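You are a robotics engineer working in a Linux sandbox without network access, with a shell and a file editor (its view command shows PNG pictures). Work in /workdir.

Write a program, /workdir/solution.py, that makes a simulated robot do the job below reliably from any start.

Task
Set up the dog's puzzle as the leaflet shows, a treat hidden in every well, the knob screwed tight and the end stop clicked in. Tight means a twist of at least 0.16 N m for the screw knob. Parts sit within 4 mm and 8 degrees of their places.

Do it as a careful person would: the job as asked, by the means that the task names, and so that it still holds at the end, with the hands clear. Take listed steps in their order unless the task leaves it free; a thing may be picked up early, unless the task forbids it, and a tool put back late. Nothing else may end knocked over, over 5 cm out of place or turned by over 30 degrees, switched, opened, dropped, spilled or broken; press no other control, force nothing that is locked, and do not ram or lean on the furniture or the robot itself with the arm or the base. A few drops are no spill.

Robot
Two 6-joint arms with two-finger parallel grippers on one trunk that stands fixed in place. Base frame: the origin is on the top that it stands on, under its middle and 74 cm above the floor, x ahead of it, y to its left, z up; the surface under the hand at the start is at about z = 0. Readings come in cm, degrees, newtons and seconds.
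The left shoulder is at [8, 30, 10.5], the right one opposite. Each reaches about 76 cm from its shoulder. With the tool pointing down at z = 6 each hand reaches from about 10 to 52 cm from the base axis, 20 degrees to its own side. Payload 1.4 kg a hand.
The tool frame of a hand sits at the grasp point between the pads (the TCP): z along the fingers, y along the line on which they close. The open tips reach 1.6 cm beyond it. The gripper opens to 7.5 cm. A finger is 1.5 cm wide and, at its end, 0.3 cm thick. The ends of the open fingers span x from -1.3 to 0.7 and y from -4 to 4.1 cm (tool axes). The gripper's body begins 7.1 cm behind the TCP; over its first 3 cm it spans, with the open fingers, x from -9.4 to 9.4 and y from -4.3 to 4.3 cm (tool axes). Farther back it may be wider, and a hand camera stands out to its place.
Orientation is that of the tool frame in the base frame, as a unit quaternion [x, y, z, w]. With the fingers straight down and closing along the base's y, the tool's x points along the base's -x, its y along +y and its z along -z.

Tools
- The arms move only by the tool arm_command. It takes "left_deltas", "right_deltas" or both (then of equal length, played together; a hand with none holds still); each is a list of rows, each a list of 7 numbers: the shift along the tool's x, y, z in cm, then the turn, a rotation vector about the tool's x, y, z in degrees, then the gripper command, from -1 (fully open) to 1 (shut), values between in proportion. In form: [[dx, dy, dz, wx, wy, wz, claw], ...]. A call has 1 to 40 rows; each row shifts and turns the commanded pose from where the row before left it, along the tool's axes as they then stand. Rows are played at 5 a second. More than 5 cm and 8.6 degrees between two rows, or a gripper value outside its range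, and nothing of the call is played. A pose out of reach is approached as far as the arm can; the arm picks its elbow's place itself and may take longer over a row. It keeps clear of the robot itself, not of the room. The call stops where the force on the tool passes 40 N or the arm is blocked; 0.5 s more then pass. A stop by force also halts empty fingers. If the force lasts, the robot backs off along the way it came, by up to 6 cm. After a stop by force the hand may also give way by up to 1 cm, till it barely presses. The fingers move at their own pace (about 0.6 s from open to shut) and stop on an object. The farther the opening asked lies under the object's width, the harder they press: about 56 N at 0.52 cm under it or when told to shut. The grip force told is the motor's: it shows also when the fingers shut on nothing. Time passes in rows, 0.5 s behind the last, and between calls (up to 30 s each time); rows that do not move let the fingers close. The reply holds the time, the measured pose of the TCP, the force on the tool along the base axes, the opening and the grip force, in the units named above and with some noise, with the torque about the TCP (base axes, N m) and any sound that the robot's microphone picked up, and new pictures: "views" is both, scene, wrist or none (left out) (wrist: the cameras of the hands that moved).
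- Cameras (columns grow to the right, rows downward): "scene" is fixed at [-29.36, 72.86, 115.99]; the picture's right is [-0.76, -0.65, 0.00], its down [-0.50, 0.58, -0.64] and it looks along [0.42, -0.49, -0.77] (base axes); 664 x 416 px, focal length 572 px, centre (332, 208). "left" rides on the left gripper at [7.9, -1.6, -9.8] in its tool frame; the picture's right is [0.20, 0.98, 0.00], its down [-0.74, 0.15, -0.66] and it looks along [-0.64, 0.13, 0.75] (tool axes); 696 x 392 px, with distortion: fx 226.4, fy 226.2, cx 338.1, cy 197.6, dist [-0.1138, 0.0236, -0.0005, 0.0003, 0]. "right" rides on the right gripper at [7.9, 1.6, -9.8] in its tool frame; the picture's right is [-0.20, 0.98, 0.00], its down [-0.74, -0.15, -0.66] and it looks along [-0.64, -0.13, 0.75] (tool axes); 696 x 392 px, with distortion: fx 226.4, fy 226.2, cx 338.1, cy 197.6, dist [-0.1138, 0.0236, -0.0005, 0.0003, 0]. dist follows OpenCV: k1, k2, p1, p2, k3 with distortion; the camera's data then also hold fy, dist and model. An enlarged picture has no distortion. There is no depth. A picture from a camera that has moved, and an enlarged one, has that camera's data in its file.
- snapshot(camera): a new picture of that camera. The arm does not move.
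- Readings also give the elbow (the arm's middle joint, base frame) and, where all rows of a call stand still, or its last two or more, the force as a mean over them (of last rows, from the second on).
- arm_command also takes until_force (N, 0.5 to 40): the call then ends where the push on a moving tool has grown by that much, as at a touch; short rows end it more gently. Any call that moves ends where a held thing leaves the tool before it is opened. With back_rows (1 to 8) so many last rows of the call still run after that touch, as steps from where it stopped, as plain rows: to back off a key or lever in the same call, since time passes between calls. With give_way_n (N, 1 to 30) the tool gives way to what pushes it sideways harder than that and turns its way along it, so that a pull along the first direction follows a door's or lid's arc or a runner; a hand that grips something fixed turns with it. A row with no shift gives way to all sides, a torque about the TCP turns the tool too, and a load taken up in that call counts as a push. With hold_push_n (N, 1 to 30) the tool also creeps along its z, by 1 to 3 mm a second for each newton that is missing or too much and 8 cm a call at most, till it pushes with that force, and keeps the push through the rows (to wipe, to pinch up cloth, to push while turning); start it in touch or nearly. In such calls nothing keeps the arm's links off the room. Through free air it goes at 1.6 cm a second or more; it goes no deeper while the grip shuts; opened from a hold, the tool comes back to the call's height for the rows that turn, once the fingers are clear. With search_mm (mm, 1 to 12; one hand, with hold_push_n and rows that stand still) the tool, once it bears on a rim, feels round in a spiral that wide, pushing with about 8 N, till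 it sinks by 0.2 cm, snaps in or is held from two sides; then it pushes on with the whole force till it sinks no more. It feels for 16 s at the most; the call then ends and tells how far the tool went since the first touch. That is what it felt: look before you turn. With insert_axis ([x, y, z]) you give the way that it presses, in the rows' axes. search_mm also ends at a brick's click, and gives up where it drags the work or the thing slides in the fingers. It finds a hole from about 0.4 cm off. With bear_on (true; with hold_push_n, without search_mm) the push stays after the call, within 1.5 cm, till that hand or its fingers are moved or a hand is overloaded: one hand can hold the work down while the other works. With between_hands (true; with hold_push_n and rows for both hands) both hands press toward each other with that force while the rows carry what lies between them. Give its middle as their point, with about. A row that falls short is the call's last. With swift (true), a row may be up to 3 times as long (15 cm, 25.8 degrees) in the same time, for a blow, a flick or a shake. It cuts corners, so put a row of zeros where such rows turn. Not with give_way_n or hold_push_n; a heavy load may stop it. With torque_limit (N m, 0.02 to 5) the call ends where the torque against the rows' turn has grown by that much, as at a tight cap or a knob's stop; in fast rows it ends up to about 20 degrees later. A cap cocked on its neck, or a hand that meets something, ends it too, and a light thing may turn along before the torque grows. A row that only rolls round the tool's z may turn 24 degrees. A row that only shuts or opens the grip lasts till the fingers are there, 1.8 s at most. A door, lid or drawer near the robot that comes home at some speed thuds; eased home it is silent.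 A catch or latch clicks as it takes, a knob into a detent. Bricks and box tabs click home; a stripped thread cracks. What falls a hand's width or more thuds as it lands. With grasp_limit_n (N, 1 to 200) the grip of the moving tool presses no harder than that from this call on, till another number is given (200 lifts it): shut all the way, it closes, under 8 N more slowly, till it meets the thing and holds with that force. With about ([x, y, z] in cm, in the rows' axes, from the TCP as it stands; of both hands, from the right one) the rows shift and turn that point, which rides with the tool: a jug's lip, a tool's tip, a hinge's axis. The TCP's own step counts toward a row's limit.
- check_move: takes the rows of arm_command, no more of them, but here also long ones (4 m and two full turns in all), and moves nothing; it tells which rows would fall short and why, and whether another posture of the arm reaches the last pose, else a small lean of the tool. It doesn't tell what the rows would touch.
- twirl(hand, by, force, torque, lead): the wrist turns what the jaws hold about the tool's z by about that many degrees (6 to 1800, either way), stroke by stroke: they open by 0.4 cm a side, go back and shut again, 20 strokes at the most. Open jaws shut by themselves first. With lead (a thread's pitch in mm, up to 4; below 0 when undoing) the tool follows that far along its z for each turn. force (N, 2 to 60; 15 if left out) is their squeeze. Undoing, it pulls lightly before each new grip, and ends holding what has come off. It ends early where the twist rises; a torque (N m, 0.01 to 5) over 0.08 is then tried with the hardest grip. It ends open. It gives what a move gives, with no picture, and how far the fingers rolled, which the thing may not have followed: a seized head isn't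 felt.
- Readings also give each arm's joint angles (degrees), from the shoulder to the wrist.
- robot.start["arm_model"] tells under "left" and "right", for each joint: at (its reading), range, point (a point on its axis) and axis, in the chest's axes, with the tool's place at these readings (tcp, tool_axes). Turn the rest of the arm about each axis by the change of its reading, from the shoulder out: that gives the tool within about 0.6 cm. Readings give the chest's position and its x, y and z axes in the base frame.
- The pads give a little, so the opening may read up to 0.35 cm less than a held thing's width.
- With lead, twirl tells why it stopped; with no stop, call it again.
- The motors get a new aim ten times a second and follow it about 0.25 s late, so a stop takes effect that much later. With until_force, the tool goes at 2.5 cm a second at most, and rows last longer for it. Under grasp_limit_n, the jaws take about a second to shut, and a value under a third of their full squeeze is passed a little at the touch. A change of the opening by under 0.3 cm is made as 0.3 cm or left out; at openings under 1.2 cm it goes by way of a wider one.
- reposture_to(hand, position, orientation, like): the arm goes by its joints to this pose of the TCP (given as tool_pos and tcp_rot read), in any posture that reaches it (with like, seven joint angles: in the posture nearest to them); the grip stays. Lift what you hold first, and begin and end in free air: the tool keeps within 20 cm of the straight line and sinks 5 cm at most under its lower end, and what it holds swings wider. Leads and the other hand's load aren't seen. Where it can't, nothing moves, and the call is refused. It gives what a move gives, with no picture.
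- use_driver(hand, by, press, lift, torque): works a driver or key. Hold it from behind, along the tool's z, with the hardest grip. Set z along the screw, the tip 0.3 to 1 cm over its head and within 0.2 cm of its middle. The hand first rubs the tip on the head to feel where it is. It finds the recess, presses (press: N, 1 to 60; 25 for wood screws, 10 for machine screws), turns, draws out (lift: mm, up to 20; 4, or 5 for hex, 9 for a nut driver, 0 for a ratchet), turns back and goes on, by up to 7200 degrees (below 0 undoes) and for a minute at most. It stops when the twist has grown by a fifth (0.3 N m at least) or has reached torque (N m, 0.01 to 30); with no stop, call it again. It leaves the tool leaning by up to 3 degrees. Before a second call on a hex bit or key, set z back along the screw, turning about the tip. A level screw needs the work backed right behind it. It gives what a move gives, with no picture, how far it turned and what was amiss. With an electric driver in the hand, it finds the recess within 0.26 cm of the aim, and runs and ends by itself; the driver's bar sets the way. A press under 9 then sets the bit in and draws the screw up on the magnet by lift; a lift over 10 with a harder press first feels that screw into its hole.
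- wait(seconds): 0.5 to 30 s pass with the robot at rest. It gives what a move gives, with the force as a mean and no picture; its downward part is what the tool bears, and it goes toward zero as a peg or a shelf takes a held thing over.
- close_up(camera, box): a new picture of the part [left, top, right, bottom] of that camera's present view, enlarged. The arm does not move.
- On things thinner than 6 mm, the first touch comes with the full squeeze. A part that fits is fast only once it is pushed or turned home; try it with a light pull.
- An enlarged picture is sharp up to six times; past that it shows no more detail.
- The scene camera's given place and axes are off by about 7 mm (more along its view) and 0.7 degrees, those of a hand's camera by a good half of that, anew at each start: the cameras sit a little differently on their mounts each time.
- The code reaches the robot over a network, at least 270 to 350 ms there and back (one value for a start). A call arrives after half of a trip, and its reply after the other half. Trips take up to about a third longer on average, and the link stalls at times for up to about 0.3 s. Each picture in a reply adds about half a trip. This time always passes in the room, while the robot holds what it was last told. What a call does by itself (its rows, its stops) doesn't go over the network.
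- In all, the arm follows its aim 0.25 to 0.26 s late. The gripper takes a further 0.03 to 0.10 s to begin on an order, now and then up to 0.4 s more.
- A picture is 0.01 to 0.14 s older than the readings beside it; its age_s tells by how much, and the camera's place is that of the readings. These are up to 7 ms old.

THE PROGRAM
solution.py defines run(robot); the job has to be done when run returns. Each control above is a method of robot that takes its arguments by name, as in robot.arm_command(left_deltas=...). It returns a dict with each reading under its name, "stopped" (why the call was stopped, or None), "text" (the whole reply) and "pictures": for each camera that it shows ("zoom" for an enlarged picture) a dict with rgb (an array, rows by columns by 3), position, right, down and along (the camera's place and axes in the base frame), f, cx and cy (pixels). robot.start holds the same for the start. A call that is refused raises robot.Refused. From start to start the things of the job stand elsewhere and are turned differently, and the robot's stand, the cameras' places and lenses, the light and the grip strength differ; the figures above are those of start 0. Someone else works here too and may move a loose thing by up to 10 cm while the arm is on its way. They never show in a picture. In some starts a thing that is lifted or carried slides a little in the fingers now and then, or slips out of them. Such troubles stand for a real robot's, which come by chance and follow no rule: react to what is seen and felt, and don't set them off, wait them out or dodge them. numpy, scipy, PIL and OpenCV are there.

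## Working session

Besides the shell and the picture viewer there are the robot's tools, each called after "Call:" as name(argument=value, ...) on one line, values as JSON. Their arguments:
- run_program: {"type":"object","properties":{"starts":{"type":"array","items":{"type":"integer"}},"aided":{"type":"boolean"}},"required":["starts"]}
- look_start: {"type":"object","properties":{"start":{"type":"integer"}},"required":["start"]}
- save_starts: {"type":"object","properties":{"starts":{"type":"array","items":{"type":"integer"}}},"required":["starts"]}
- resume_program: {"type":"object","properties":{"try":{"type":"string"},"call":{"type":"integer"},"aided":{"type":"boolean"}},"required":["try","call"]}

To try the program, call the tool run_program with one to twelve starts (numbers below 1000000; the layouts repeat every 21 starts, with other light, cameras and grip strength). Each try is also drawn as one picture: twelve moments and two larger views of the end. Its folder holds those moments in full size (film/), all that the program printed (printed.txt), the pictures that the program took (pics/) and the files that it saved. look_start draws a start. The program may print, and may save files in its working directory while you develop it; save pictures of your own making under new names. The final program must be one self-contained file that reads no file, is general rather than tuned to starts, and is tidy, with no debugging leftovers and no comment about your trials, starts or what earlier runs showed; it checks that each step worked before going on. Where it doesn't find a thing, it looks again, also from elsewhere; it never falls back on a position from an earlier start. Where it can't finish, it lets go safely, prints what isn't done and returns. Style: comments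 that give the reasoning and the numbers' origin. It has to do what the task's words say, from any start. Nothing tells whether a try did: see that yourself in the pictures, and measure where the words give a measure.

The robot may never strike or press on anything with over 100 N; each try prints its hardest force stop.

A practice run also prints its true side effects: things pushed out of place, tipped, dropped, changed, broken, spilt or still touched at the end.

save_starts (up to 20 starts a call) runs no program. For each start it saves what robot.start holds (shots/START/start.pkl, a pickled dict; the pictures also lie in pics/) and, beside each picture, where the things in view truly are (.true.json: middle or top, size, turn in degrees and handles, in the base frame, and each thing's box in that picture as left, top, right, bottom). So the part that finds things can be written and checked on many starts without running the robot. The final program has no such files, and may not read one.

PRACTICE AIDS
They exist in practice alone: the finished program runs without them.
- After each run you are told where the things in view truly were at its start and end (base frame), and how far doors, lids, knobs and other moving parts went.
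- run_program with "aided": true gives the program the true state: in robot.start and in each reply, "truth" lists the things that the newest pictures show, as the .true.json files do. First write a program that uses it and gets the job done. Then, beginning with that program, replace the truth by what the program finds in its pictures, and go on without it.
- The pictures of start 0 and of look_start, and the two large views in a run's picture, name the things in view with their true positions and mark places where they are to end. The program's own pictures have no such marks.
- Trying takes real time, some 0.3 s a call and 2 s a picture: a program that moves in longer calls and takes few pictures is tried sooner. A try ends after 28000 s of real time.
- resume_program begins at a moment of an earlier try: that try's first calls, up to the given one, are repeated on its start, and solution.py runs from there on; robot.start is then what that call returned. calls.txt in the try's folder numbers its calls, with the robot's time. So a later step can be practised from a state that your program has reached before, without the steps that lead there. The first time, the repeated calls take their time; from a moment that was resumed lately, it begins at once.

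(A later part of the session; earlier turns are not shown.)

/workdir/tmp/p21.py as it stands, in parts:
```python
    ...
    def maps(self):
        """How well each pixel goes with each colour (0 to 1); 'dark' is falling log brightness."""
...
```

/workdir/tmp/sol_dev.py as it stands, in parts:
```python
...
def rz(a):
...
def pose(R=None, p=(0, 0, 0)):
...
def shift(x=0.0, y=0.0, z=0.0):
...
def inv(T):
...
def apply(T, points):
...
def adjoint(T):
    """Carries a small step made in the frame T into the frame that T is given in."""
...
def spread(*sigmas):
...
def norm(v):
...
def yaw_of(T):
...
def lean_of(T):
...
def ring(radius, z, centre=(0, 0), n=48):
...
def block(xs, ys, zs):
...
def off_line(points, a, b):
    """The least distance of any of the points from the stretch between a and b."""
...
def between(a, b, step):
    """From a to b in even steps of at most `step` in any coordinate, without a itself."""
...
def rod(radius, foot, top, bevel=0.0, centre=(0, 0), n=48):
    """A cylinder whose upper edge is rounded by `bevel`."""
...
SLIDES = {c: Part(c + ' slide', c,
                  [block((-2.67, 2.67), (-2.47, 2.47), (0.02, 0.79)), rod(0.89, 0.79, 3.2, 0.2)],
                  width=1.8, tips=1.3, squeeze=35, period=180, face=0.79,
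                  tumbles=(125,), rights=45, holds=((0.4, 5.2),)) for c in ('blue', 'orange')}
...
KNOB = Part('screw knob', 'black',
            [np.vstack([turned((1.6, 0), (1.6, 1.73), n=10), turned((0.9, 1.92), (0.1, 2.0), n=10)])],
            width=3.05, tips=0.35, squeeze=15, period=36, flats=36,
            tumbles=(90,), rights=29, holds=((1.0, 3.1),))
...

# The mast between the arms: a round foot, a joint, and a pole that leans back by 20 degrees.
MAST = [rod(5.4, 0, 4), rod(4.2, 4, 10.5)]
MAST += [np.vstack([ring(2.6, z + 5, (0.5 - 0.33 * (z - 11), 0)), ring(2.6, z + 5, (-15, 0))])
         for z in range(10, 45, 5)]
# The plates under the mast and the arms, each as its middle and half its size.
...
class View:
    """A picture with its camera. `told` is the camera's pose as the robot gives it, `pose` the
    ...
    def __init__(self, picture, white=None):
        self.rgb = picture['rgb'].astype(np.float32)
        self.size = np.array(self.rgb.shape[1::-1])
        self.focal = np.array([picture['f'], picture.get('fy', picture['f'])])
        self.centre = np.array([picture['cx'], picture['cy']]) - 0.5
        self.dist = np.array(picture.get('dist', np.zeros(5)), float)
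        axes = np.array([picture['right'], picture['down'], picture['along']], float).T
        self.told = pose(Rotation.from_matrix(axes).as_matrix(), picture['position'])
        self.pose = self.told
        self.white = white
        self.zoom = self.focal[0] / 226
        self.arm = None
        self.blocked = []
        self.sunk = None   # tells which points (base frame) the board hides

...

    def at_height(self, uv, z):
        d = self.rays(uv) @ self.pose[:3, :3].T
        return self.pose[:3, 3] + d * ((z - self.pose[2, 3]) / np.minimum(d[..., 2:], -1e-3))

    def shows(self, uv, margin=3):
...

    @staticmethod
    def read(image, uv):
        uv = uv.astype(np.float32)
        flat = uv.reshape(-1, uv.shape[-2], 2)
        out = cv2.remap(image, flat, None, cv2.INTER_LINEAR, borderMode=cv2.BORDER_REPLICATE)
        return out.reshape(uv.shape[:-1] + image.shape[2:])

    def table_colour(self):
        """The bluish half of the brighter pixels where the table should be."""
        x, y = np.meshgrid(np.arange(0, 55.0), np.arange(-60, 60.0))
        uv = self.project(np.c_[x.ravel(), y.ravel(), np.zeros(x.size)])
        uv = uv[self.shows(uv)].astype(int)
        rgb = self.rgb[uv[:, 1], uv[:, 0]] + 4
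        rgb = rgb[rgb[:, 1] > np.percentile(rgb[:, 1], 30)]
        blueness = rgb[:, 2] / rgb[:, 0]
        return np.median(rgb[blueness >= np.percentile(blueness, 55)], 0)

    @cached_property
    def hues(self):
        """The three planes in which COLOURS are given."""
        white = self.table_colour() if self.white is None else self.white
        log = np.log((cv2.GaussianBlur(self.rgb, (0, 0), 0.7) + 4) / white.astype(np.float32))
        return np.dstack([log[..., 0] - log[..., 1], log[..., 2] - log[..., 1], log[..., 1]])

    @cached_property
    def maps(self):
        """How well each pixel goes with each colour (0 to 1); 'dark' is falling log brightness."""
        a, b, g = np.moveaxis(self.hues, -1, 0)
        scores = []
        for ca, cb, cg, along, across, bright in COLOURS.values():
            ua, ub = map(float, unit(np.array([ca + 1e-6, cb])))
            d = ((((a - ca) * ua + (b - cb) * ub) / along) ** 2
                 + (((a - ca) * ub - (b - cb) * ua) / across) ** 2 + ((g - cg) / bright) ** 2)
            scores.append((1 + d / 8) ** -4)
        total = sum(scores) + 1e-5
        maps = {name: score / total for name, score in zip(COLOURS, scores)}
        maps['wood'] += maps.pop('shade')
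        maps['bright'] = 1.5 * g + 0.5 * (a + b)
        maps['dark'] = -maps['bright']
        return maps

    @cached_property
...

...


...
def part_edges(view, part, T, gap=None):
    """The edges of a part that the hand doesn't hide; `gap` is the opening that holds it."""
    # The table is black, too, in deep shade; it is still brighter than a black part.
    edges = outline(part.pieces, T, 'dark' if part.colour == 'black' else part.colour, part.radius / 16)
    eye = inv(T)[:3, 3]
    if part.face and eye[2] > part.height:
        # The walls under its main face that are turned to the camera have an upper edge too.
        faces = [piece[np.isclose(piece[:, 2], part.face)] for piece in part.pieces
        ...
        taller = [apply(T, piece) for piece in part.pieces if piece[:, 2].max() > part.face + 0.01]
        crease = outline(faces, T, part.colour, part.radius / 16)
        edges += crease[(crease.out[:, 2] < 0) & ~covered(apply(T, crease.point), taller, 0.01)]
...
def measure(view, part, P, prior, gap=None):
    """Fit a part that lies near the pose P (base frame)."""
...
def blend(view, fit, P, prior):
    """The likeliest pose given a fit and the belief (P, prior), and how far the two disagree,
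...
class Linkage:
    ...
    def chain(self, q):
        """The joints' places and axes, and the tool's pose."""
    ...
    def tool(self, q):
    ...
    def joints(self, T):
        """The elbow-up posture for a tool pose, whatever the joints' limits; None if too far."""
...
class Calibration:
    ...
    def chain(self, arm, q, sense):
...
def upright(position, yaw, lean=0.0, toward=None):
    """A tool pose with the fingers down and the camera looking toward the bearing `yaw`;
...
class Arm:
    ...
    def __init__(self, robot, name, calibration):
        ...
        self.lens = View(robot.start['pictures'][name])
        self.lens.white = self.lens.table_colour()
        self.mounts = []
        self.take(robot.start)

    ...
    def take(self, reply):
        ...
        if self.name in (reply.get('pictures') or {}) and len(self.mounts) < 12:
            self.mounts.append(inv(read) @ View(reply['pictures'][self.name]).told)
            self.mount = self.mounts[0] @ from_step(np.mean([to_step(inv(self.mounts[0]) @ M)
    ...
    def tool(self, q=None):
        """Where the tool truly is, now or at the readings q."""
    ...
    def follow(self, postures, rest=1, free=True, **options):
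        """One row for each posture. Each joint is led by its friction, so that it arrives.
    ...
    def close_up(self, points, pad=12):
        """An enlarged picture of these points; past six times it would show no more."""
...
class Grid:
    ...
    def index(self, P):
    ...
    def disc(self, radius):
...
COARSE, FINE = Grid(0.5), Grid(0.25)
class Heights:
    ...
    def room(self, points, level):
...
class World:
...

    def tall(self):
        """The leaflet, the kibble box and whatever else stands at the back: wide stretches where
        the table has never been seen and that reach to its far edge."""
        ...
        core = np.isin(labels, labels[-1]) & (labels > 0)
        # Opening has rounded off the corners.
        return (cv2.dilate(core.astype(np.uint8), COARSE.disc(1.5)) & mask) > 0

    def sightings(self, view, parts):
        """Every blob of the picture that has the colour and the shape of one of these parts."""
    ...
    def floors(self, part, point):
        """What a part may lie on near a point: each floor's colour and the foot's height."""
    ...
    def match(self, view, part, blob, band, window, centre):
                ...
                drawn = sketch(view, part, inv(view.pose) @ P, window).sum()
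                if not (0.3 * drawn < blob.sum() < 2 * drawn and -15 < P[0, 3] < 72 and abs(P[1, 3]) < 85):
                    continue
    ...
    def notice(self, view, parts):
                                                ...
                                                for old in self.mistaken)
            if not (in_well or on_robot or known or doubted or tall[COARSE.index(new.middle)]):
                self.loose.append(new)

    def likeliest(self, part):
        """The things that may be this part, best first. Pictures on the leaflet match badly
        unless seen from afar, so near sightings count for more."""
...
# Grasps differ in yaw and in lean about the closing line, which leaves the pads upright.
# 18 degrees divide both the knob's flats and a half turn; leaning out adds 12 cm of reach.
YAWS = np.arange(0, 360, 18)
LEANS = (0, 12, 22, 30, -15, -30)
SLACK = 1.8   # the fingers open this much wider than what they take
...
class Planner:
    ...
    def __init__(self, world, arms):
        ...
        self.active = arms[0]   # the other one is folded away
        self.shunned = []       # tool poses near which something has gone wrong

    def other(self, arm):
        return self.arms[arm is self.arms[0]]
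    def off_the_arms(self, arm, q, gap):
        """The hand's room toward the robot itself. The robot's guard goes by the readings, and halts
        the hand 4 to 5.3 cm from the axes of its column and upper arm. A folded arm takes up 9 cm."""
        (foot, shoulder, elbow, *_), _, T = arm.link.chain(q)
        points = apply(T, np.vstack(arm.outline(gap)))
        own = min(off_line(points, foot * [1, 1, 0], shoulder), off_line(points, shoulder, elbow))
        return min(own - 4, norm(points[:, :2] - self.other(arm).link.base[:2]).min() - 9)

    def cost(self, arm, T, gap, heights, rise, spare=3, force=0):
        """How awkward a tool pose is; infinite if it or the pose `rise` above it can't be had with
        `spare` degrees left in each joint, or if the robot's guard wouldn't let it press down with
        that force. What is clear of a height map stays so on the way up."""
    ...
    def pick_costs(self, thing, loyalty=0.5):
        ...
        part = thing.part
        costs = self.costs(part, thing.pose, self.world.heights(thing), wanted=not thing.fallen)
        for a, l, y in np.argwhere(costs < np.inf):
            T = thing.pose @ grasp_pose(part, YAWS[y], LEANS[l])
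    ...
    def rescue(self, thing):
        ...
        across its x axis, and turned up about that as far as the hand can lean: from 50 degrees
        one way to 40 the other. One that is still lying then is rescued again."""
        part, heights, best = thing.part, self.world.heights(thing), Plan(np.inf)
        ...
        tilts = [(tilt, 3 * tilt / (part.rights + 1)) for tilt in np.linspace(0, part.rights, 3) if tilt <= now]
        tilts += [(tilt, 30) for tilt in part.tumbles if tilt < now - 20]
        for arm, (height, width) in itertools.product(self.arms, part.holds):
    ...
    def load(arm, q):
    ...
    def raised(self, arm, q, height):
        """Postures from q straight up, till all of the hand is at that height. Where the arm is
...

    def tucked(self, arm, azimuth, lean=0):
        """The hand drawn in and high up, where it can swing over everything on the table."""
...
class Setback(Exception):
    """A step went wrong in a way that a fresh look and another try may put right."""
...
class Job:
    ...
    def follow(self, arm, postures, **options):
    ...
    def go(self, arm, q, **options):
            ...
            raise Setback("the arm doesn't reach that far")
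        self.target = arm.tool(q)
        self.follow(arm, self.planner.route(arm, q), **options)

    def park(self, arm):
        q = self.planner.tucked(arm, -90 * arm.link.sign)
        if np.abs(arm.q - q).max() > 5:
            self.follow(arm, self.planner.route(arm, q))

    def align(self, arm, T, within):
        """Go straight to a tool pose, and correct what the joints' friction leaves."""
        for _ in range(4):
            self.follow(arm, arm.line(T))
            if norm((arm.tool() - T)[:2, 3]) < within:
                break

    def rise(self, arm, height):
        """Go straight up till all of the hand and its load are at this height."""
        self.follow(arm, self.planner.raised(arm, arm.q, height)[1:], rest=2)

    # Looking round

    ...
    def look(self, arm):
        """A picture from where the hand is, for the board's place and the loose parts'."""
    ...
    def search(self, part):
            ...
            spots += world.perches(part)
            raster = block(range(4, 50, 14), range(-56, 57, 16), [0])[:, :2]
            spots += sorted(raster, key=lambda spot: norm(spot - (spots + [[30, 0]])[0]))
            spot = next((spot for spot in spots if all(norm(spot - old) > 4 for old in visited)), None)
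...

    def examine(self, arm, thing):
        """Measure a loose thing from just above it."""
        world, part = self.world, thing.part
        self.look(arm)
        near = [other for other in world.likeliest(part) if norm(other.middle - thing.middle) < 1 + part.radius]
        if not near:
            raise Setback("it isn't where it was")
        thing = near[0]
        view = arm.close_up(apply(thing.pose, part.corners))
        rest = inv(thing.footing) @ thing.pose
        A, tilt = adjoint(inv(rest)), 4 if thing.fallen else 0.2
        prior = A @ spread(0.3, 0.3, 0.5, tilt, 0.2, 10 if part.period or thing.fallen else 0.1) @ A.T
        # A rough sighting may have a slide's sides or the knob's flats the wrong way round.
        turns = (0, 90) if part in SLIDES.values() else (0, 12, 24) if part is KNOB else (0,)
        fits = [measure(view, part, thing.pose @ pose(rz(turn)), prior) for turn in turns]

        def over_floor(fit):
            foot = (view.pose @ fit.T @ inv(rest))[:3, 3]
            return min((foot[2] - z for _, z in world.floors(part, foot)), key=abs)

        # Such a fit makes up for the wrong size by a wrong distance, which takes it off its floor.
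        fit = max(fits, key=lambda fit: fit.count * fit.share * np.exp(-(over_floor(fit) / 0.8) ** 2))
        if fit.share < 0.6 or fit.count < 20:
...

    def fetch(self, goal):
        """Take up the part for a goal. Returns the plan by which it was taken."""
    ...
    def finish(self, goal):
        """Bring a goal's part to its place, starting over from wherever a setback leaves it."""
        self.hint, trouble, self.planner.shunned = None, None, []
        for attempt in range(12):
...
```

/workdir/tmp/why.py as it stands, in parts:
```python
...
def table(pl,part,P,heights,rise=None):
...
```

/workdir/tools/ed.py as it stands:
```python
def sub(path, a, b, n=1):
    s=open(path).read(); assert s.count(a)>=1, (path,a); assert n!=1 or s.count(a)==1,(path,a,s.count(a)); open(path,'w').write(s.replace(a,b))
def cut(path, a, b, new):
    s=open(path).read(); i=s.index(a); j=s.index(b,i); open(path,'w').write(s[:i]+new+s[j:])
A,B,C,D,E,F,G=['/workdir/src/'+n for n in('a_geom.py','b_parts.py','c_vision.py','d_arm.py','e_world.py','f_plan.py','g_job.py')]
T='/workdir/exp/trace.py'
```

```bash
cd /workdir && for r in 019_start{0,4,8,9} 020_start{3,7,12,13,17,19}; do echo "== $r $(tail -1 runs/$r/dbg.txt)"; awk '/GOAL/{g=$0; sub(/.*GOAL/,"",g)} /SETBACK/{print g":",substr($0,1,150)} /SAID/&&!/snap|click/{print g":",substr($0,1,170)} /RIM/&&!/missed [012] /{print g":",substr($0,1,60)}' runs/$r/dbg.txt; done; for r in 020_start{14,15,16}; do echo "== $r"; awk '/GOAL/{g=$0; sub(/.*GOAL/,"",g); n++} {G[NR]=g;N[NR]=n;L[NR]=$0} END{for(i=1;i<=NR;i++) if(N[i]<n && (L[i]~/SETBACK/ || (L[i]~/SAID/ && L[i]!~/snap|click/) || (L[i]~/RIM/ && L[i]!~/missed [012] /))) print G[i]":",substr(L[i],1,150)}' runs/$r/dbg.txt; done
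```

```text
== 019_start0 [595 1379] END cpu 92
 treat in well 8: [180 424] SETBACK it isn't where it was
 red stopper: [202 460] SETBACK no hand can take it to its place
 screw knob: [544 1299]     SAID {'stopped': 'stopped in row 20 (left hand): the torque grew by the amount asked; the commanded pose is now the measured one', 'stopped in row 20 (left
== 019_start4 [552 1265] END cpu 97
 end stop: [339 733] SETBACK it isn't what it seemed
 end stop: [346 751] SETBACK it isn't what it seemed
 end stop: [352 759] SETBACK it isn't what it seemed
 screw knob: [503 1187]     SAID {'stopped': 'stopped in row 30 (right hand): the torque grew by the amount asked; the commanded pose is now the measured one', 'stopped in row 30 (rig
== 019_start8 [580 1344] END cpu 100
 screw knob: [525 1246]     SAID {'stopped': 'stopped in row 30 (right hand): the torque grew by the amount asked; the commanded pose is now the measured one', 'stopped in row 30 (rig
== 019_start9 [534 1178] END cpu 89
 screw knob: [479 1093]     SAID {'stopped': 'stopped in row 28 (left hand): the torque grew by the amount asked; the commanded pose is now the measured one', 'stopped in row 28 (left
== 020_start3 [540 1273] END cpu 173
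 screw knob: [481 1175]     SAID {'stopped': 'stopped in row 28 (right hand): the torque grew by the amount asked; the commanded pose is now the measured one', 'stopped in row 28 (rig
== 020_start7 [560 1322] END cpu 170
 treat in well 3: [79 259] SETBACK it isn't where it was
 screw knob: [506 1226]     SAID {'stopped': 'stopped in row 18 (right hand): the torque grew by the amount asked; the commanded pose is now the measured one', 'stopped in row 18 (rig
== 020_start12 [750 1613] END cpu 193
 blue slide: [269 600] SETBACK it isn't where it was
 blue slide: [320 701]     RIM blue slide 4.2 missed 5 [-0.01  0.15] [ 0.
 blue slide: [328 711]     RIM blue slide 4.2 missed 5 [-0.01  0.15] [ 0.
 orange slide: [392 842]     RIM orange slide 4.2 missed 5 [-0.08 -0.02] [0
 orange slide: [414 873]     RIM orange slide 4.2 missed 10 [ 0.04 -0.2 ] [
 orange slide: [436 903]     RIM orange slide 4.2 missed 15 [-0.04 -0.44] [
 orange slide: [462 940]     RIM orange slide 4.2 missed 20 [ 0.06 -0.45] [
 orange slide: [463 941] SETBACK it won't go in
 disc: [614 1222]     RIM disc 6.62 missed 4 [0.05 0.11] [ 0.18 -0.
 screw knob: [695 1523]     SAID {'stopped': 'stopped in row 29 (right hand): the torque grew by the amount asked; the commanded pose is now the measured one', 'stopped in row 29 (rig
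== 020_start13 [687 1517] END cpu 169
 treat in well 7: [164 415]     SAID {'right hand out of reach, approached as far as the arm can': "row 2 (row 2: the arm would meet the robot's body; short by 0.4 cm and 1.0 degrees)"} 
 treat in well 7: [164 415] SETBACK row 2 (row 2: the arm would meet the robot's body; short by 0.4 cm and 1.0 degrees)
 orange slide: [347 760]     RIM orange slide 4.2 missed 3 [0.11 0.01] [-0.
 screw knob: [629 1420]     SAID {'stopped': 'stopped in row 18 (right hand): the torque grew by the amount asked; the commanded pose is now the measured one', 'stopped in row 18 (rig
== 020_start17 [557 1334] END cpu 176
 screw knob: [497 1228]     SAID {'stopped': 'stopped in row 18 (right hand): the torque grew by the amount asked; the commanded pose is now the measured one', 'stopped in row 18 (rig
== 020_start19 [578 1333] END cpu 177
 disc: [423 905]     RIM disc 6.62 missed 3 [0.06 0.21] [0.06 0.22]
 screw knob: [523 1249]     SAID {'stopped': 'stopped in row 17 (left hand): the torque grew by the amount asked; the commanded pose is now the measured one', 'stopped in row 17 (left
== 020_start14
 treat in well 2: [74 260] SETBACK it isn't where it was
 end stop: [365 866] SETBACK no hand can take it to its place
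== 020_start15
 end stop: [377 898]     RIM end stop 3.3 missed 5 [0.02 0.03] [0.07 0.12] [0.09 0.13] [0.26 0.13] [0.1  0.01] out [0.1  0.01]
 end stop: [390 919]     RIM end stop 3.3 missed 6 [0.07 0.12] [0.09 0.13] [0.26 0.13] [0.1  0.01] [-0.02 -0.01] IN [-0.08  0.  ]
== 020_start16
```

```bash
cd /workdir && awk '/GOAL orange/{p=1} /GOAL end stop/{p=0} p' runs/020_start12/dbg.txt | grep -v "align\|grip" | cut -c1-190 | head -75
```

```text
[342 735] GOAL orange slide
[342 735]   plan orange slide [41.1 23.1 -0. ] tilt 0 ('left', 'cost 3.7 lean 0') (array([11.5,  0. ]), 0)
[345 749]     see_board None
[346 749]     measure #43 orange slide 109/117 step [ 0.01  0.09 -0.05  0.22 -0.03  1.13] z -0.07 vs truth (array([-1.13,  0.2 , -0.07]), 0.1, 0)
[346 749]     measure #44 orange slide 87/110 step [ 0.31  0.01  1.27  0.01 -0.13  1.18] z 1.25 vs truth (array([-1.35,  0.16,  1.25]), -89.8, 0)
[346 749]     blend [-0.    0.02 -0.01  0.01 -0.   -0.  ] surprise 0.1
[346 749]   plan orange slide [41.1 23.2 -0. ] tilt 0 ('left', 'cost 3.9 lean -0') (array([11.5,  0. ]), 0)
[356 770]     see_board None
[356 770]     measure #45 orange slide 83/100 step [-0.05 -0.03  0.05 -4.19  1.6  -0.48] z 1.73 vs truth (array([-0.93,  0.19,  0.12]), -0.2, 0)
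[356 770]     blend [-0.04 -0.04  0.01 -0.73  0.27 -0.31] surprise 14.2
[358 774]     sink to -0.20 got 0.14 off [ 0.01 -0.02] F [ 0. -1.  5.] gap 1.67
[358 774]     release at [-15.45 -15.89   0.14] [ 0. -1.  5.]
[361 779]   plan orange slide [11.5 -0.   0.2] tilt 0 ('right', 'cost 0.6 lean -0') None
[364 796]     update 173/173 surprise 7.0 [ 0.03  0.06  0.01  0.01  0.04 -0.16]
[365 796]     measure #46 orange slide 59/99 step [ 0.12  0.07 -0.19  0.03 -0.03  0.32] z -0.04 vs truth (array([-1.02,  0.1 , -0.04]), 0.2, 0)
[365 796]     measure #47 orange slide 61/95 step [ 0.33 -0.39 -0.38 -0.03 -0.05  0.29] z -0.22 vs truth (array([-0.84,  0.42, -0.22]), -89.9, 0)
[365 796]     blend [-0.07  0.05 -0.03  0.    0.   -0.02] surprise 0.9
[365 796]   plan orange slide [11.7  0.3 -0. ] tilt 0 ('right', 'cost 0.6 lean 0') None
[372 813]     update 122/128 surprise 0.2 [-0.01 -0.01  0.   -0.01  0.01 -0.02]
[373 813]     see_board None
[373 813]     measure #48 orange slide 60/75 step [-0.04 -0.05  0.07 -1.12 -2.97 -0.1 ] z 6.03 vs truth (array([-0.65,  0.26,  0.03]), 89.5, 0)
[373 813]     blend [-0.02 -0.06  0.03 -0.24 -0.49  0.09] surprise 9.8
[376 819]     sink to 3.30 got 4.11 off [-0.01  0.08] F [ 1. -0. 12.] gap 1.67
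[381 826]     sink to 3.30 got 4.10 off [ 0.15 -0.01] F [1. 1. 9.] gap 1.67
[386 833]     sink to 3.30 got 4.09 off [-0.07  0.01] F [1. 0. 9.] gap 1.67
[389 838]     sink to 3.30 got 4.11 off [0.05 0.02] F [ 2.  2. 10.] gap 1.67
[392 842]     sink to 3.30 got 4.09 off [0.12 0.  ] F [-0.  2. 11.] gap 1.67
[392 842]     RIM orange slide 4.2 missed 5 [-0.08 -0.02] [0.   0.23] [-0.01 -0.11] [-0.02  0.13] [-0.   -0.12] out [-0.   -0.12]
[394 844]     update 112/124 surprise 0.4 [-0.   -0.02  0.01  0.01 -0.01  0.05]
[395 844]     see_board None
[395 844]     measure #49 orange slide 58/75 step [ 0.03 -0.04  0.   -0.97 -2.77  0.14] z 5.66 vs truth (array([-0.59,  0.25, -0.05]), -89.9, 0)
[395 844]     blend [ 0.02 -0.04  0.01 -0.17 -0.49  0.3 ] surprise 6.5
[398 850]     sink to 3.30 got 4.07 off [ 0.08 -0.04] F [ 2.  1. 12.] gap 1.67
[403 856]     sink to 3.30 got 4.06 off [0.06 0.  ] F [ 1.  1. 10.] gap 1.67
[406 861]     sink to 3.30 got 4.08 off [0.24 0.05] F [ 1.  1. 12.] gap 1.67
[411 868]     sink to 3.30 got 4.10 off [ 0.16 -0.03] F [1. 2. 9.] gap 1.67
[414 873]     sink to 3.30 got 4.07 off [ 0.19 -0.01] F [ 2.  3. 10.] gap 1.67
[414 873]     RIM orange slide 4.2 missed 10 [ 0.04 -0.2 ] [-0.   0.1] [-0.05 -0.08] [ 0.02 -0.16] [ 0.01 -0.17] out [ 0.01 -0.17]
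[416 874]     update 115/122 surprise 1.3 [-0.02 -0.02  0.02  0.01 -0.    0.06]
[417 874]     see_board None
[417 874]     measure #50 orange slide 57/75 step [ 0.06 -0.04 -0.05 -0.92 -2.57  0.4 ] z 5.77 vs truth (array([-0.6 ,  0.35, -0.13]), -89.8, 0)
[417 874]     blend [ 0.03 -0.03 -0.   -0.15 -0.47  0.55] surprise 5.5
[422 883]     sink to 3.30 got 4.03 off [-0.08  0.04] F [ 0.  1. 10.] gap 1.67
[427 890]     sink to 3.30 got 4.03 off [-0.02  0.07] F [ 1.  1. 11.] gap 1.67
[430 894]     sink to 3.30 got 4.04 off [0.11 0.06] F [ 1.  1. 10.] gap 1.67
[433 899]     sink to 3.30 got 4.05 off [0.21 0.01] F [-0.  1.  8.] gap 1.67
[436 903]     sink to 3.30 got 4.07 off [0.12 0.1 ] F [-0. -1.  7.] gap 1.67
[436 903]     RIM orange slide 4.2 missed 15 [-0.04 -0.44] [-0.07  0.34] [-0.06 -0.21] [-0.01  0.29] [-0.11  0.16] out [-0.11  0.16]
[438 905]     update 112/113 surprise 1.0 [ 0.03  0.01  0.01  0.   -0.    0.02]
[439 905]     see_board None
[439 905]     measure #51 orange slide 59/75 step [ 0.12 -0.13 -0.22 -1.06 -2.34  0.64] z 5.45 vs truth (array([-0.52,  0.41, -0.36]), -90.0, 1)
[439 905]     blend [ 0.03 -0.07 -0.02 -0.21 -0.42  0.79] surprise 8.6
[444 913]     sink to 3.30 got 3.98 off [-0.09 -0.02] F [ 1.  1. 11.] gap 1.67
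[449 920]     sink to 3.30 got 3.99 off [0.12 0.07] F [2. 1. 8.] gap 1.67
[454 928]     sink to 3.30 got 3.99 off [ 0.05 -0.02] F [ 0.  0. 10.] gap 1.67
[457 932]     sink to 3.30 got 4.00 off [0.2  0.01] F [1. 1. 8.] gap 1.67
[462 940]     sink to 3.30 got 4.00 off [0.18 0.  ] F [3. 2. 8.] gap 1.67
[462 940]     RIM orange slide 4.2 missed 20 [ 0.06 -0.45] [-0.03  0.16] [ 0.02 -0.27] [0.03 0.2 ] [0.04 0.18] out [0.04 0.18]
[463 941] SETBACK it won't go in
[463 941]   recover right 1.67 orange slide
[466 948]     see_board None
[466 948]     measure #52 orange slide 66/76 step [ 0.21 -0.28 -0.63 -1.   -0.54  0.7 ] z 1.06 vs truth (array([-0.42, -0.51, -0.84]), -89.4, 1)
[466 948]     blend [-0.04 -0.08 -0.09 -0.24  0.02  0.72] surprise 19.5
[466 948]     blend [ 0.1  -0.18 -0.37 -0.71 -0.38  0.67] surprise 11.4
[468 951]     sink to -0.22 got -0.01 off [ 0.08 -0.14] F [1. 0. 1.] gap 1.67
[468 951]     release at [36.48 11.04 -0.01] [1. 0. 1.]
[471 956]   plan orange slide [ 38.  -52.1  -0.1] tilt 0 ('right', 'cost 0.9 lean 0') None
[473 959]     see_board None
[474 959]     measure #53 orange slide 77/99 step [-0.03  0.33 -1.06 -0.16 -0.01 -0.01] z -1.14 vs truth (array([-0.48,  0.02, -1.14]), -89.2, 0)
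[474 959]     measure #54 orange slide 88/95 step [ 0.43  0.25  0.07 -0.01  0.05  0.01] z -0.01 vs truth (array([-0.66,  0.18, -0.01]), 0.8, 0)
[474 959]     blend [-0.   -0.    0.   -0.   -0.    0.02] surprise 0.0
[474 959]   plan orange slide [ 37.9 -51.6  -0. ] tilt 0 ('right', 'cost 0.6 lean 0') None
[484 977]     update 146/154 surprise 0.9 [-0.    0.    0.03  0.    0.04  0.06]
[485 977]     see_board None
[485 977]     measure #55 orange slide 68/74 step [ 0.   -0.03 -0.07 -0.86  1.44 -0.07] z 5.67 vs truth (array([-0.81,  0.04, -0.13]), 0.2, 1)
```

```bash
cd /workdir && python3 tools/mont.py tmp/a.png 2 1 runs/020_start12/dbg/0{46,47,48,53}.jpg; awk '/GOAL blue/{p=1} /GOAL orange/{p=0} p' runs/020_start12/dbg.txt | grep -v "align\|grip\|sink" | cut -c1-170 | head -32
```

```text
[266 586] GOAL blue slide
[266 586]   plan blue slide [50.1 16.5 -0. ] tilt 0 ('left', 'cost 4.2 lean 12') (array([11.5,  0. ]), 0)
[269 600]     see_board None
[269 600] SETBACK it isn't where it was
[269 600]   recover left 3.6 None
[272 606]   plan blue slide [58.3 17.8 -0. ] tilt 0 ('left', 'cost 5.0 lean 22') (array([11.5,  0. ]), 0)
[274 609]     see_board None
[275 609]     measure #35 blue slide 96/101 step [-0.05 -0.07 -0.07  0.12  0.01 -4.13] z -0.09 vs truth (array([-0.88,  0.16, -0.09]), 0.9, 0)
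[275 609]     measure #36 blue slide 69/97 step [-0.46  0.46 -0.44 -0.03  0.04 -4.04] z -0.46 vs truth (array([-0.39, -0.11, -0.46]), -89.0, 0)
[275 609]     blend [ 0.01  0.04 -0.02  0.    0.    0.  ] surprise 0.2
[275 609]   plan blue slide [58.8 18.  -0. ] tilt 0 ('left', 'cost 5.8 lean 22') (array([11.5,  0. ]), 0)
[284 629]     see_board None
[284 629]     measure #37 blue slide 98/107 step [ 0.06  0.24 -0.03  1.36 -0.52 -0.08] z 1.56 vs truth (array([-1.  ,  0.03,  0.06]), 0.6, 1)
[284 629]     blend [ 0.04  0.15 -0.09  0.36 -0.11 -0.08] surprise 5.3
[286 633]     release at [-15.52 -15.81   0.02] [ 0. -0.  4.]
[289 638]   plan blue slide [11.6  0.   0. ] tilt 0 ('right', 'cost 0.6 lean -0') None
[292 655]     update 170/170 surprise 3.0 [ 0.02  0.04  0.03  0.03  0.03 -0.08]
[293 655]     measure #38 blue slide 140/142 step [-0.09  0.11 -0.06  0.05  0.01 -0.47] z -0.03 vs truth (array([-1.02,  0.03, -0.03]), 0.4, 0)
[293 655]     measure #39 blue slide 92/95 step [ 0.67 -0.59 -1.36 -0.   -0.06 -0.51] z -1.33 vs truth (array([-0.54,  0.77, -1.33]), -89.6, 0)
[293 655]     blend [-0.01 -0.01 -0.01  0.    0.   -0.  ] surprise 0.0
[293 655]   plan blue slide [11.5  0.1 -0. ] tilt 0 ('right', 'cost 0.2 lean -0') None
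[299 671]     update 173/197 surprise 2.1 [ 0.02  0.05  0.03  0.06  0.03 -0.05]
[300 671]     see_board None
[300 671]     measure #40 blue slide 72/78 step [-0.05 -0.02  0.03 -1.17  0.42  0.29] z 5.51 vs truth (array([-0.76,  0.06,  0.01]), 0.1, 0)
[300 671]     blend [-0.03  0.   -0.   -0.2   0.12  0.24] surprise 1.9
[320 701]     RIM blue slide 4.2 missed 5 [-0.01  0.15] [ 0.03 -0.11] [-0.02  0.17] [0.01 0.18] [0.   0.38] out [0.   0.38]
[322 703]     update 170/193 surprise 2.4 [ 0.03 -0.05 -0.01 -0.   -0.03  0.05]
[323 703]     see_board None
[323 703]     measure #41 blue slide 68/76 step [ 0.02  0.06  0.03  3.28 -1.06  0.81] z 5.60 vs truth (array([-0.89,  0.06, -0.01]), 1.2, 3)
[323 703]     blend [ 0.02  0.06  0.02  0.63 -0.17  0.94] surprise 9.0
[328 711]     RIM blue slide 4.2 missed 5 [-0.01  0.15] [ 0.03 -0.11] [-0.02  0.17] [0.01 0.18] [0.   0.38] IN [-0.02  0.07]
[329 712]     release at [15.61 -4.62  3.33] [ 3. -0.  5.]
```

View /workdir/tmp/a.png

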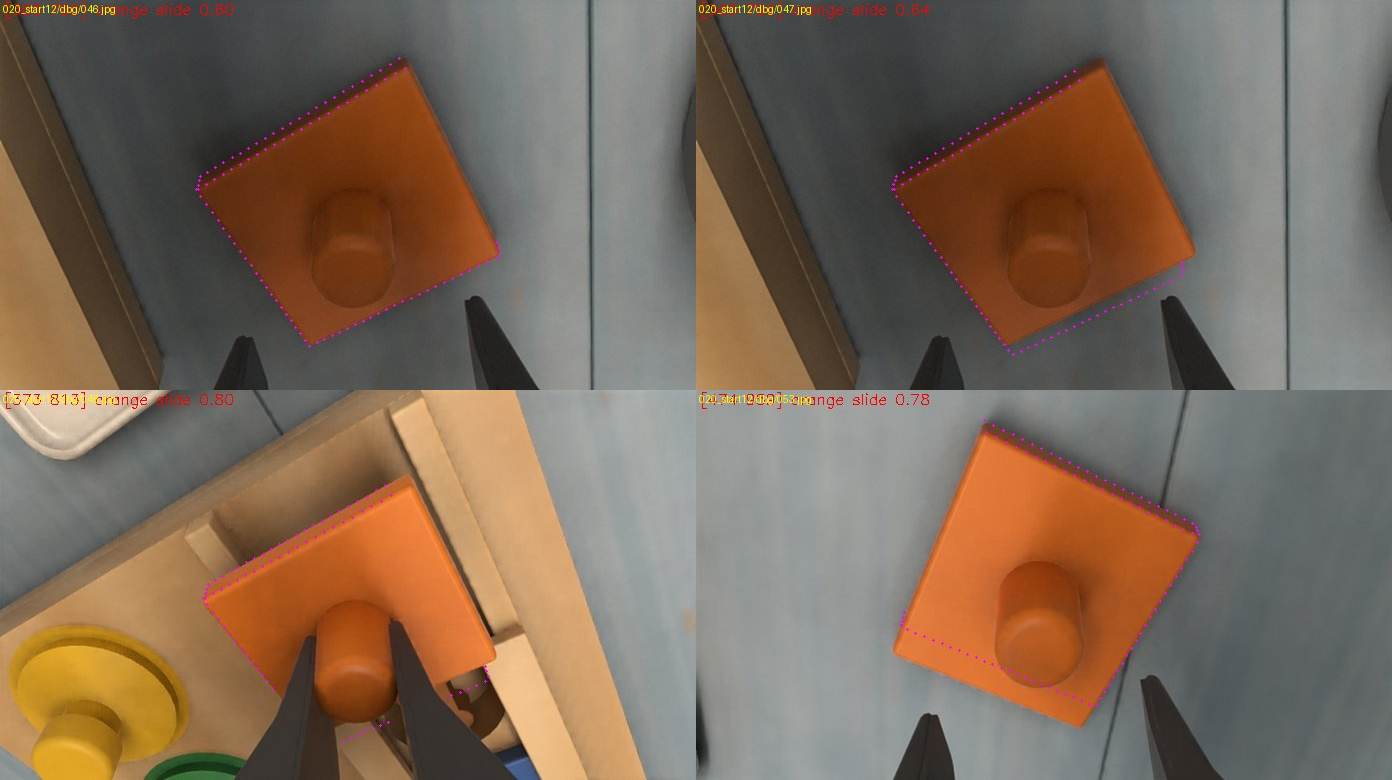

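```bash
cd /workdir && cat tmp/t22.py; PYTHONPATH=tools:tmp:$PYTHONPATH python3 tmp/t22.py 020_start12 46
```

```text
import sys; sys.path[:0]=['/workdir/tools']
from dev import *
def measures(run):
    L=load(run); last=None
    for n,k,r in L:
        if n=='close_up': 
            last=r; 
        if n=='note' and k['tag']=='measure' and last:
            v=View(unpack(last['pictures']['zoom']),k['white']); v.pose=k['pose']; v.mount=k['mount']; v.gap=k['vgap']
            v.blocked=[apply(inv(v.mount),p) for p in fingers(v.gap)+hand_body(v.gap)]
            yield k,v,last
if __name__=='__main__':
  ims=[]
  for k,v,r in measures(sys.argv[1]):
    if k['n']==int(sys.argv[2]):
        part=PARTS[k['part']]; T=inv(v.pose)@k['P']
        for TT in (T,k['T']):
            e=part_edges(v,part,TT,k['gap']); uv,nn=edge_pixels(v,e,TT); off,good=find_edges(v,e,uv,nn,8)
            im=cv2.resize(v.rgb.astype(np.uint8),None,fx=2,fy=2)
            for u,n_,o,g in zip(uv,nn,off,good):
                cv2.circle(im,tuple(((u+.5)*2).astype(int)),1,(255,0,255),-1)
                if g: cv2.circle(im,tuple(((u+n_*o+.5)*2).astype(int)),1,(0,255,0),-1)
            c=uv.mean(0).astype(int)*2; ims.append(im[max(c[1]-200,0):c[1]+200,max(c[0]-200,0):c[0]+200])
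        m=cv2.resize((v.maps[part.colour]*255).astype(np.uint8),None,fx=2,fy=2)[max(c[1]-200,0):c[1]+200,max(c[0]-200,0):c[0]+200]; ims.append(np.dstack([m]*3))
        print(v.hues[int(c[1]/2)-30,int(c[0]/2)], v.hues[int(c[1]/2)+40,int(c[0]/2)],v.hues[int(c[1]/2),int(c[0]/2)+45])
        edges_of=partial(part_edges,v,part,gap=k['gap'])
        for width in (0,0.1,.35,1):
            st=coarse_pose(v,edges_of,T,k['prior']*width**2) if width else T
            f=fit_pose(v,edges_of,T,k['prior'],st,(6,4,3,2)); print(width,to_step(inv(T)@st),to_step(inv(T)@f.T),f.count,f.expected)
  sheet(ims,3)
[ 0.784 -1.173 -1.029] [ 0.78  -0.987 -1.154] [ 0.818 -1.309 -1.101]
0 [0. 0. 0. 0. 0. 0.] [ 0.118  0.074 -0.191  0.032 -0.026  0.313] 58 99
0.1 [ 0.024 -0.012 -0.01   0.003 -0.003  0.319] [ 0.118  0.075 -0.191  0.028 -0.028  0.318] 59 99
0.35 [ 0.038  0.029 -0.212  0.01   0.003  0.159] [ 0.118  0.074 -0.191  0.033 -0.026  0.313] 59 99
1 [ 0.057  0.049 -0.249 -0.197  0.018  0.504] [ 0.118  0.074 -0.191  0.032 -0.027  0.312] 57 99
```

View /workdir/tmp/a.png

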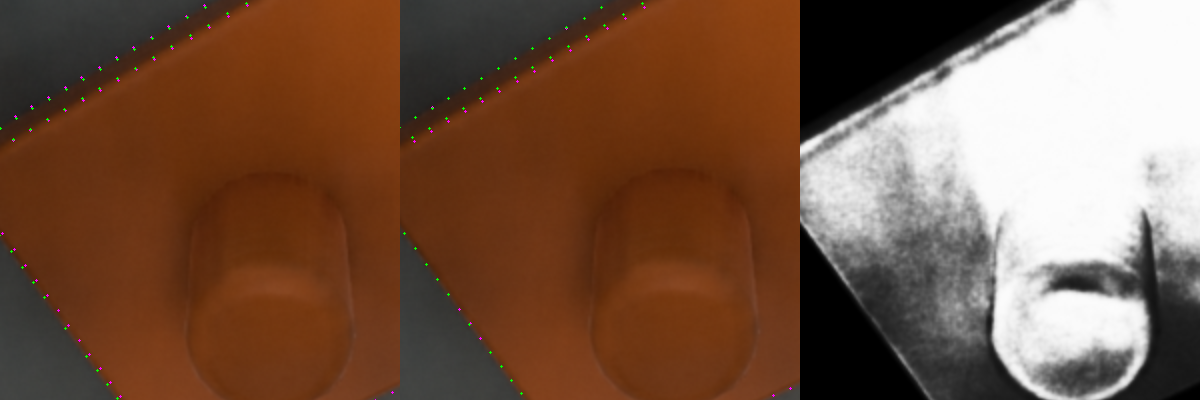

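```bash
cd /workdir && cat >> tmp/p21.py <<'E'
sub(C,'''        maps['wood'] += maps.pop('shade')
''','''        maps['wood'] += maps.pop('shade')
        maps['warm'] = maps['orange'] + maps['treat']
''')
sub(C,'''    # The table is black, too, in deep shade; it is still brighter than a black part.
    edges = outline(part.pieces, T, 'dark' if part.colour == 'black' else part.colour, part.radius / 16)
''','''    # The table is black, too, in deep shade; it is still brighter than a black part.
    # A sheen gives orange the treats' colour.
    colour = {'black': 'dark', 'orange': 'warm'}.get(part.colour, part.colour)
    edges = outline(part.pieces, T, colour, part.radius / 16)
''')
sub(C,"crease = outline(faces, T, part.colour, part.radius / 16)","crease = outline(faces, T, colour, part.radius / 16)")
sub(C,"        self.white = white\n","        self.white = self.table_colour() if white is None else white\n")
sub(D,"        self.lens.white = self.lens.table_colour()\n","")
sub(D,"View(reply['pictures'][self.name]).told","View(reply['pictures'][self.name], self.lens.white).told")

# the table's outline, the leaflet's front
sub(E,'''    def tall(self):
''','''    def on_table(self, point):
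        """Is a point within the table's outline? What lies on the next bench is someone else's."""
        outline = cv2.convexHull(COARSE.points[self.bare][:, :2].astype(np.float32))
        return cv2.pointPolygonTest(outline, tuple(map(float, point[:2])), False) >= 0

    def tall(self):
''')
sub(E,'''        # Opening has rounded off the corners.
        return (cv2.dilate(core.astype(np.uint8), COARSE.disc(1.5)) & mask) > 0
''','''        # Opening has rounded off the corners. They are given back, but not a part that lies in front.
        whole = cv2.dilate(core.astype(np.uint8), COARSE.disc(1.5)) & mask
        return cv2.morphologyEx(whole, cv2.MORPH_OPEN, np.ones((1, 15), np.uint8)) > 0
''')
sub(E,'''            if not (in_well or on_robot or known or doubted or tall[COARSE.index(new.middle)]):
''','''            away = tall[COARSE.index(new.middle)] or not self.on_table(new.middle)
            if not (in_well or on_robot or known or doubted or away):
''')
sub(E,"if not (0.3 * drawn < blob.sum() < 2 * drawn and -15 < P[0, 3] < 72 and abs(P[1, 3]) < 85):","if not (0.3 * drawn < blob.sum() < 2 * drawn and -15 < P[0, 3] < 72 and abs(P[1, 3]) < 85):")

# planning
sub(F,"leaning out adds 12 cm of reach.","leaning out adds 19 cm of reach.")
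sub(F,"LEANS = (0, 12, 22, 30, -15, -30)","LEANS = (0, 12, 22, 30, 39, -15, -30)")
sub(F,'''        self.shunned = []       # tool poses near which something has gone wrong
''','''        self.shunned = []       # tool poses near which something has gone wrong
        self.barred = []        # arms and postures at which a travel was halted
''')
cut(F,'''        """The hand's room toward the robot itself.''','''    def cost(self''','''        """The hand's room toward the robot itself. The robot's guard goes by the readings, and halts
        the hand 4 to 5.3 cm from the axes of its column and upper arm, and up to 4.7 cm from the
        base's axis. A folded arm takes up 9 cm."""
        (foot, shoulder, elbow, *_), _, T = arm.link.chain(q)
        points = apply(T, np.vstack(arm.outline(gap)))
        axes = [(foot * [1, 1, 0], shoulder), (shoulder, elbow), (np.zeros(3), np.array([0, 0, 20.0]))]
        own = min(off_line(points, a, b) for a, b in axes)
        return min(own - 4, norm(points[:, :2] - self.other(arm).link.base[:2]).min() - 9)

''')
sub(F,'''        costs = self.costs(part, thing.pose, self.world.heights(thing), wanted=not thing.fallen)
''','''        # One that only leans is gripped across the way that it leans.
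        wanted = (YAWS % 180 == 90) & (lean_of(thing.pose) < 50) if thing.fallen else True
        costs = self.costs(part, thing.pose, self.world.heights(thing), wanted=wanted)
''')
sub(F,'''        one way to 40 the other. One that is still lying then is rescued again."""''','''        one way to 40 the other. Failing that, it is laid down in a handier place."""''')
sub(F,"tilts += [(tilt, 30) for tilt in part.tumbles if tilt < now - 20]","tilts += [(tilt, 30 + tilt / 10) for tilt in part.tumbles if tilt < now + 20]")
s=open(F).read(); i=s.index("    def tucked(self")
open(F,'w').write(s[:i]+'''    @staticmethod
    def tucked(arm, azimuth, reach=24, roll=0, lean=0):
        """The hand drawn in and high up, where it can swing over everything on the table."""
        spot = arm.link.base * [1, 1, 0] + rz(azimuth) @ [reach, 0, 15]
        return arm.link.joints(upright(spot, azimuth + roll, lean, azimuth))

    def wander(self, arm, start, goal, clear):
        """A way between two postures where no plain one will do: from both ends, straight stretches
        are grown toward random postures until they meet. None if they don't."""
        rng, trees = np.random.default_rng(0), ([[start]], [[goal]])
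        low, high = sorted([start[0], goal[0]])
        for _ in range(200):
            via = self.tucked(arm, *rng.uniform([low - 15, 14, -100, -20], [high + 15, 34, 100, 20]))
            met = True
            for tree in trees:
                way = min(tree, key=lambda way: norm(way[-1] - via))
                stretch = between(way[-1], via.clip(arm.link.low + 3, arm.link.high - 3), 5)
                free = list(itertools.takewhile(clear, stretch))
                tree.append(way + free + free[-1:])
                met &= len(free) == len(stretch)
            if met:
                return trees[0][-1] + trees[1][-1][::-1]
        return None

    def route(self, arm, goal):
        """Postures that lead up, across and down to the posture `goal`; None if there is no way.
        The arm trails its command, so it pauses at the corners."""
        heights, columns = self.world.heights(), np.array([one.link.base[:2] for one in self.arms])

        def clear(q, level):
            hand, links = self.points(arm, q)
            # A load, which the robot's guard doesn't know of, keeps off the 5 cm thick columns too.
            return (heights.room(np.vstack([hand, links]), level) > 0.3 * level
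                    and self.off_the_arms(arm, q, arm.gap) > 0.5 * level - 0.3
                    and norm(self.load(arm, q)[:, None, :2] - columns).min(initial=9) > 5.8
                    and not any(one is arm and np.abs(q - halt).max() < 8 for one, halt in self.barred))

        # Every loose part is lower than 4.7 cm, so a hand at 5.8 also clears one that was moved.
        ups, downs = ([self.raised(arm, q, height) for height in (5.8, 9.2, 12.5)] for q in (arm.q, goal))
        first, last = self.tucked(arm, arm.q[0]), self.tucked(arm, goal[0])
        detours = ([], [self.tucked(arm, (arm.q[0] + goal[0]) / 2)], [first], [last], [first, last])
        for level, vias, (up, down) in itertools.product((3, 2), detours, zip(ups, downs)):
            corners = [up[-1], *vias, down[-1]]
            across = [q for a, b in zip(corners, corners[1:]) for q in between(a, b, 5)]
            if all(clear(q, level) for q in across):
                return up[1:] + up[1:][-1:] + across + (down[::-1] if len(down) > 1 else [])
        # One of the ends is in a tight place. The margins widen with the distance from them.
        up, down = (max(lifts[::-1], key=lambda lift: clear(lift[-1], 1)) for lifts in (ups, downs))
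        for widest in (3, 1):
            def roomy(q):
                return clear(q, min(widest, 1 + int(np.abs(q - [up[-1], down[-1]]).max(1).min() / 15)))

            across = between(up[-1], down[-1], 5)
            across = across if all(map(roomy, across)) else self.wander(arm, up[-1], down[-1], roomy)
            if across:
                return up[1:] + up[-1:] + across + down[::-1]
        return None
''')
sub(B,'''# The mast between the arms: a round foot, a joint, and a pole that leans back by 20 degrees.
MAST = [rod(5.4, 0, 4), rod(4.2, 4, 10.5)]
MAST += [np.vstack([ring(2.6, z + 5, (0.5 - 0.33 * (z - 11), 0)), ring(2.6, z + 5, (-15, 0))])''','''# The mast between the arms: a round foot, a joint, and a pole that leans back by 20 degrees.
# The robot's guard hardly keeps the hands off it, so joint and pole have 0.7 cm added.
MAST = [rod(5.4, 0, 4), rod(4.9, 4, 10.5)]
MAST += [np.vstack([ring(3.3, z + 5, (0.5 - 0.33 * (z - 11), 0)), ring(3.3, z + 5, (-15, 0))])''')

# the job
sub(G,'''        self.target = arm.tool(q)
        self.follow(arm, self.planner.route(arm, q), **options)

    def park(self, arm):
        q = self.planner.tucked(arm, -90 * arm.link.sign)
        if np.abs(arm.q - q).max() > 5:
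            self.follow(arm, self.planner.route(arm, q))
''','''        self.target = arm.tool(q)
        self.travel(arm, q, **options)

    def park(self, arm):
        q = self.planner.tucked(arm, -90 * arm.link.sign)
        if np.abs(arm.q - q).max() > 5:
            self.travel(arm, q)

    def travel(self, arm, q, **options):
        """Where the arm is halted on its way, it goes back a little and avoids that posture from then on."""
        start, way = arm.q, self.planner.route(arm, q)
        try:
            self.follow(arm, way, **options)
        except Setback:
            if way:
                come = [start] + way[:norm(way - arm.q).argmin()]
                self.planner.barred.append((arm, way[len(come) - 1]))
                arm.follow(come[:-7:-1])
            raise
''')
sub(G,"self.hint, trouble, self.planner.shunned = None, None, []","self.hint, trouble, self.planner.shunned, self.planner.barred = None, None, [], []")
sub(G,'''            raster = block(range(4, 50, 14), range(-56, 57, 16), [0])[:, :2]
''','''            raster = filter(world.on_table, block(range(4, 50, 14), range(-56, 57, 16), [0])[:, :2])
''')
cut(G,"    def examine(self, arm, thing):","    def fetch(self, goal):",'''    def examine(self, arm, thing):
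        """Measure a loose thing from just above it."""
        world, part = self.world, thing.part
        self.look(arm)
        near = [other for other in world.likeliest(part) if norm(other.middle - thing.middle) < 1 + part.radius]
        if not near:
            raise Setback("it isn't where it was")
        thing = near[0]
        view = arm.close_up(apply(thing.pose, part.corners))
        share, P = world.pinpoint(view, thing)
        if share < 0.7:
            # It may lie otherwise than it seemed to from afar.
            others = [world.pinpoint(view, other) for other in world.sightings(view, [part])]
            share, P = max([(share, P), *others], key=lambda found: found[0])
        if share < 0.6:
            world.loose.remove(thing)
            world.mistaken.append(thing)
            raise Setback("it isn't what it seemed")
        thing.pose, thing.quality, thing.distance = P, 1.0, 0.0
        return thing

''')
sub(E,'''    def likeliest(self, part):
''','''    def pinpoint(self, view, thing):
        """The share of a sighted thing's edges that a close-up bears out, and its exact pose."""
        part, rest = thing.part, inv(thing.footing) @ thing.pose
        A, tilt = adjoint(inv(rest)), 4 if thing.fallen else 0.2
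        prior = A @ spread(0.3, 0.3, 0.5, tilt, 0.2, 10 if part.period or thing.fallen else 0.1) @ A.T
        # A rough sighting may have a slide's sides or the knob's flats the wrong way round.
        turns = (0, 90) if part in SLIDES.values() else (0, 12, 24) if part is KNOB else (0,)
        fits = [measure(view, part, thing.pose @ pose(rz(turn)), prior) for turn in turns]

        def over_floor(fit):
            foot = (view.pose @ fit.T @ inv(rest))[:3, 3]
            return min((foot[2] - z for _, z in self.floors(part, foot)), key=abs)

        # Such a fit makes up for the wrong size by a wrong distance, which takes it off its floor.
        fit = max(fits, key=lambda fit: fit.count * fit.share * np.exp(-(over_floor(fit) / 0.8) ** 2))
        if fit.count < 20:
            return 0.0, thing.pose
        # The floor that it lies on fixes its height better than its size in the picture does.
        P, above = view.pose @ fit.T, over_floor(fit)
        level = pose(rz(yaw_of(P if not thing.fallen else P @ inv(rest))), (P @ inv(rest))[:3, 3])
        prior = A @ spread(1, 1, 0.08 if abs(above) < 0.35 or level[2, 3] < 0 else 0.5, tilt, 0.01, 10) @ A.T
        return fit.share, blend(view, fit, shift(z=-above) @ level @ rest, prior)[0]

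    def likeliest(self, part):
''')
sub(E,"level = pose(rz(yaw_of(P if not thing.fallen else P @ inv(rest))), (P @ inv(rest))[:3, 3])","level = pose(rz(yaw_of(P @ inv(rest))), (P @ inv(rest))[:3, 3])")
E
PYTHONPATH=tools:$PYTHONPATH python3 tmp/p21.py && grep -n "tucked(\|route(" src/*.py && sed -i 's/^        print(v.hues.*$//' tmp/t22.py && PYTHONPATH=tools:tmp:$PYTHONPATH python3 tmp/t22.py 020_start12 46; PYTHONPATH=tools:tmp:$PYTHONPATH python3 tmp/t22.py 020_start12 47
```

```text
src/f_plan.py:269:    def tucked(arm, azimuth, reach=24, roll=0, lean=0):
src/f_plan.py:280:            via = self.tucked(arm, *rng.uniform([low - 15, 14, -100, -20], [high + 15, 34, 100, 20]))
src/f_plan.py:292:    def route(self, arm, goal):
src/f_plan.py:307:        first, last = self.tucked(arm, arm.q[0]), self.tucked(arm, goal[0])
src/f_plan.py:308:        detours = ([], [self.tucked(arm, (arm.q[0] + goal[0]) / 2)], [first], [last], [first, last])
src/g_job.py:54:        q = self.planner.tucked(arm, -90 * arm.link.sign)
src/g_job.py:60:        start, way = arm.q, self.planner.route(arm, q)
src/g_job.py:96:        self.follow(arm, between(arm.q, self.planner.tucked(arm, -90 * arm.link.sign), 6))
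src/g_job.py:144:        if q is None or self.planner.route(arm, q) is None:
0 [0. 0. 0. 0. 0. 0.] [ 0.119  0.074 -0.191  0.043 -0.05   0.318] 86 99
0.1 [ 0.02   0.001 -0.022  0.006  0.007 -0.047] [ 0.119  0.074 -0.191  0.042 -0.05   0.317] 84 99
0.35 [ 0.078  0.072 -0.065  0.047  0.042  0.378] [ 0.119  0.074 -0.191  0.042 -0.049  0.318] 85 99
1 [ 0.21   0.206 -0.53   0.225 -0.158 -0.194] [ 0.119  0.074 -0.19   0.043 -0.05   0.319] 85 99
0 [0. 0. 0. 0. 0. 0.] [ 0.054  0.032 -0.189 -0.001 -0.011  0.356] 27 95
0.1 [-0.039 -0.064 -0.008 -0.009 -0.04   1.427] [-0.071 -0.144  0.256 -0.022 -0.028  0.295] 47 95
0.35 [ 0.253 -0.409 -0.6   -0.087 -0.215  1.774] [ 0.341 -0.462 -0.835  0.001  0.028  3.315] 41 95
1 [ 0.463 -0.576 -1.065  0.122 -0.048  0.19 ] [ 0.625 -0.819 -1.464 -0.024 -0.102  0.297] 88 95
```

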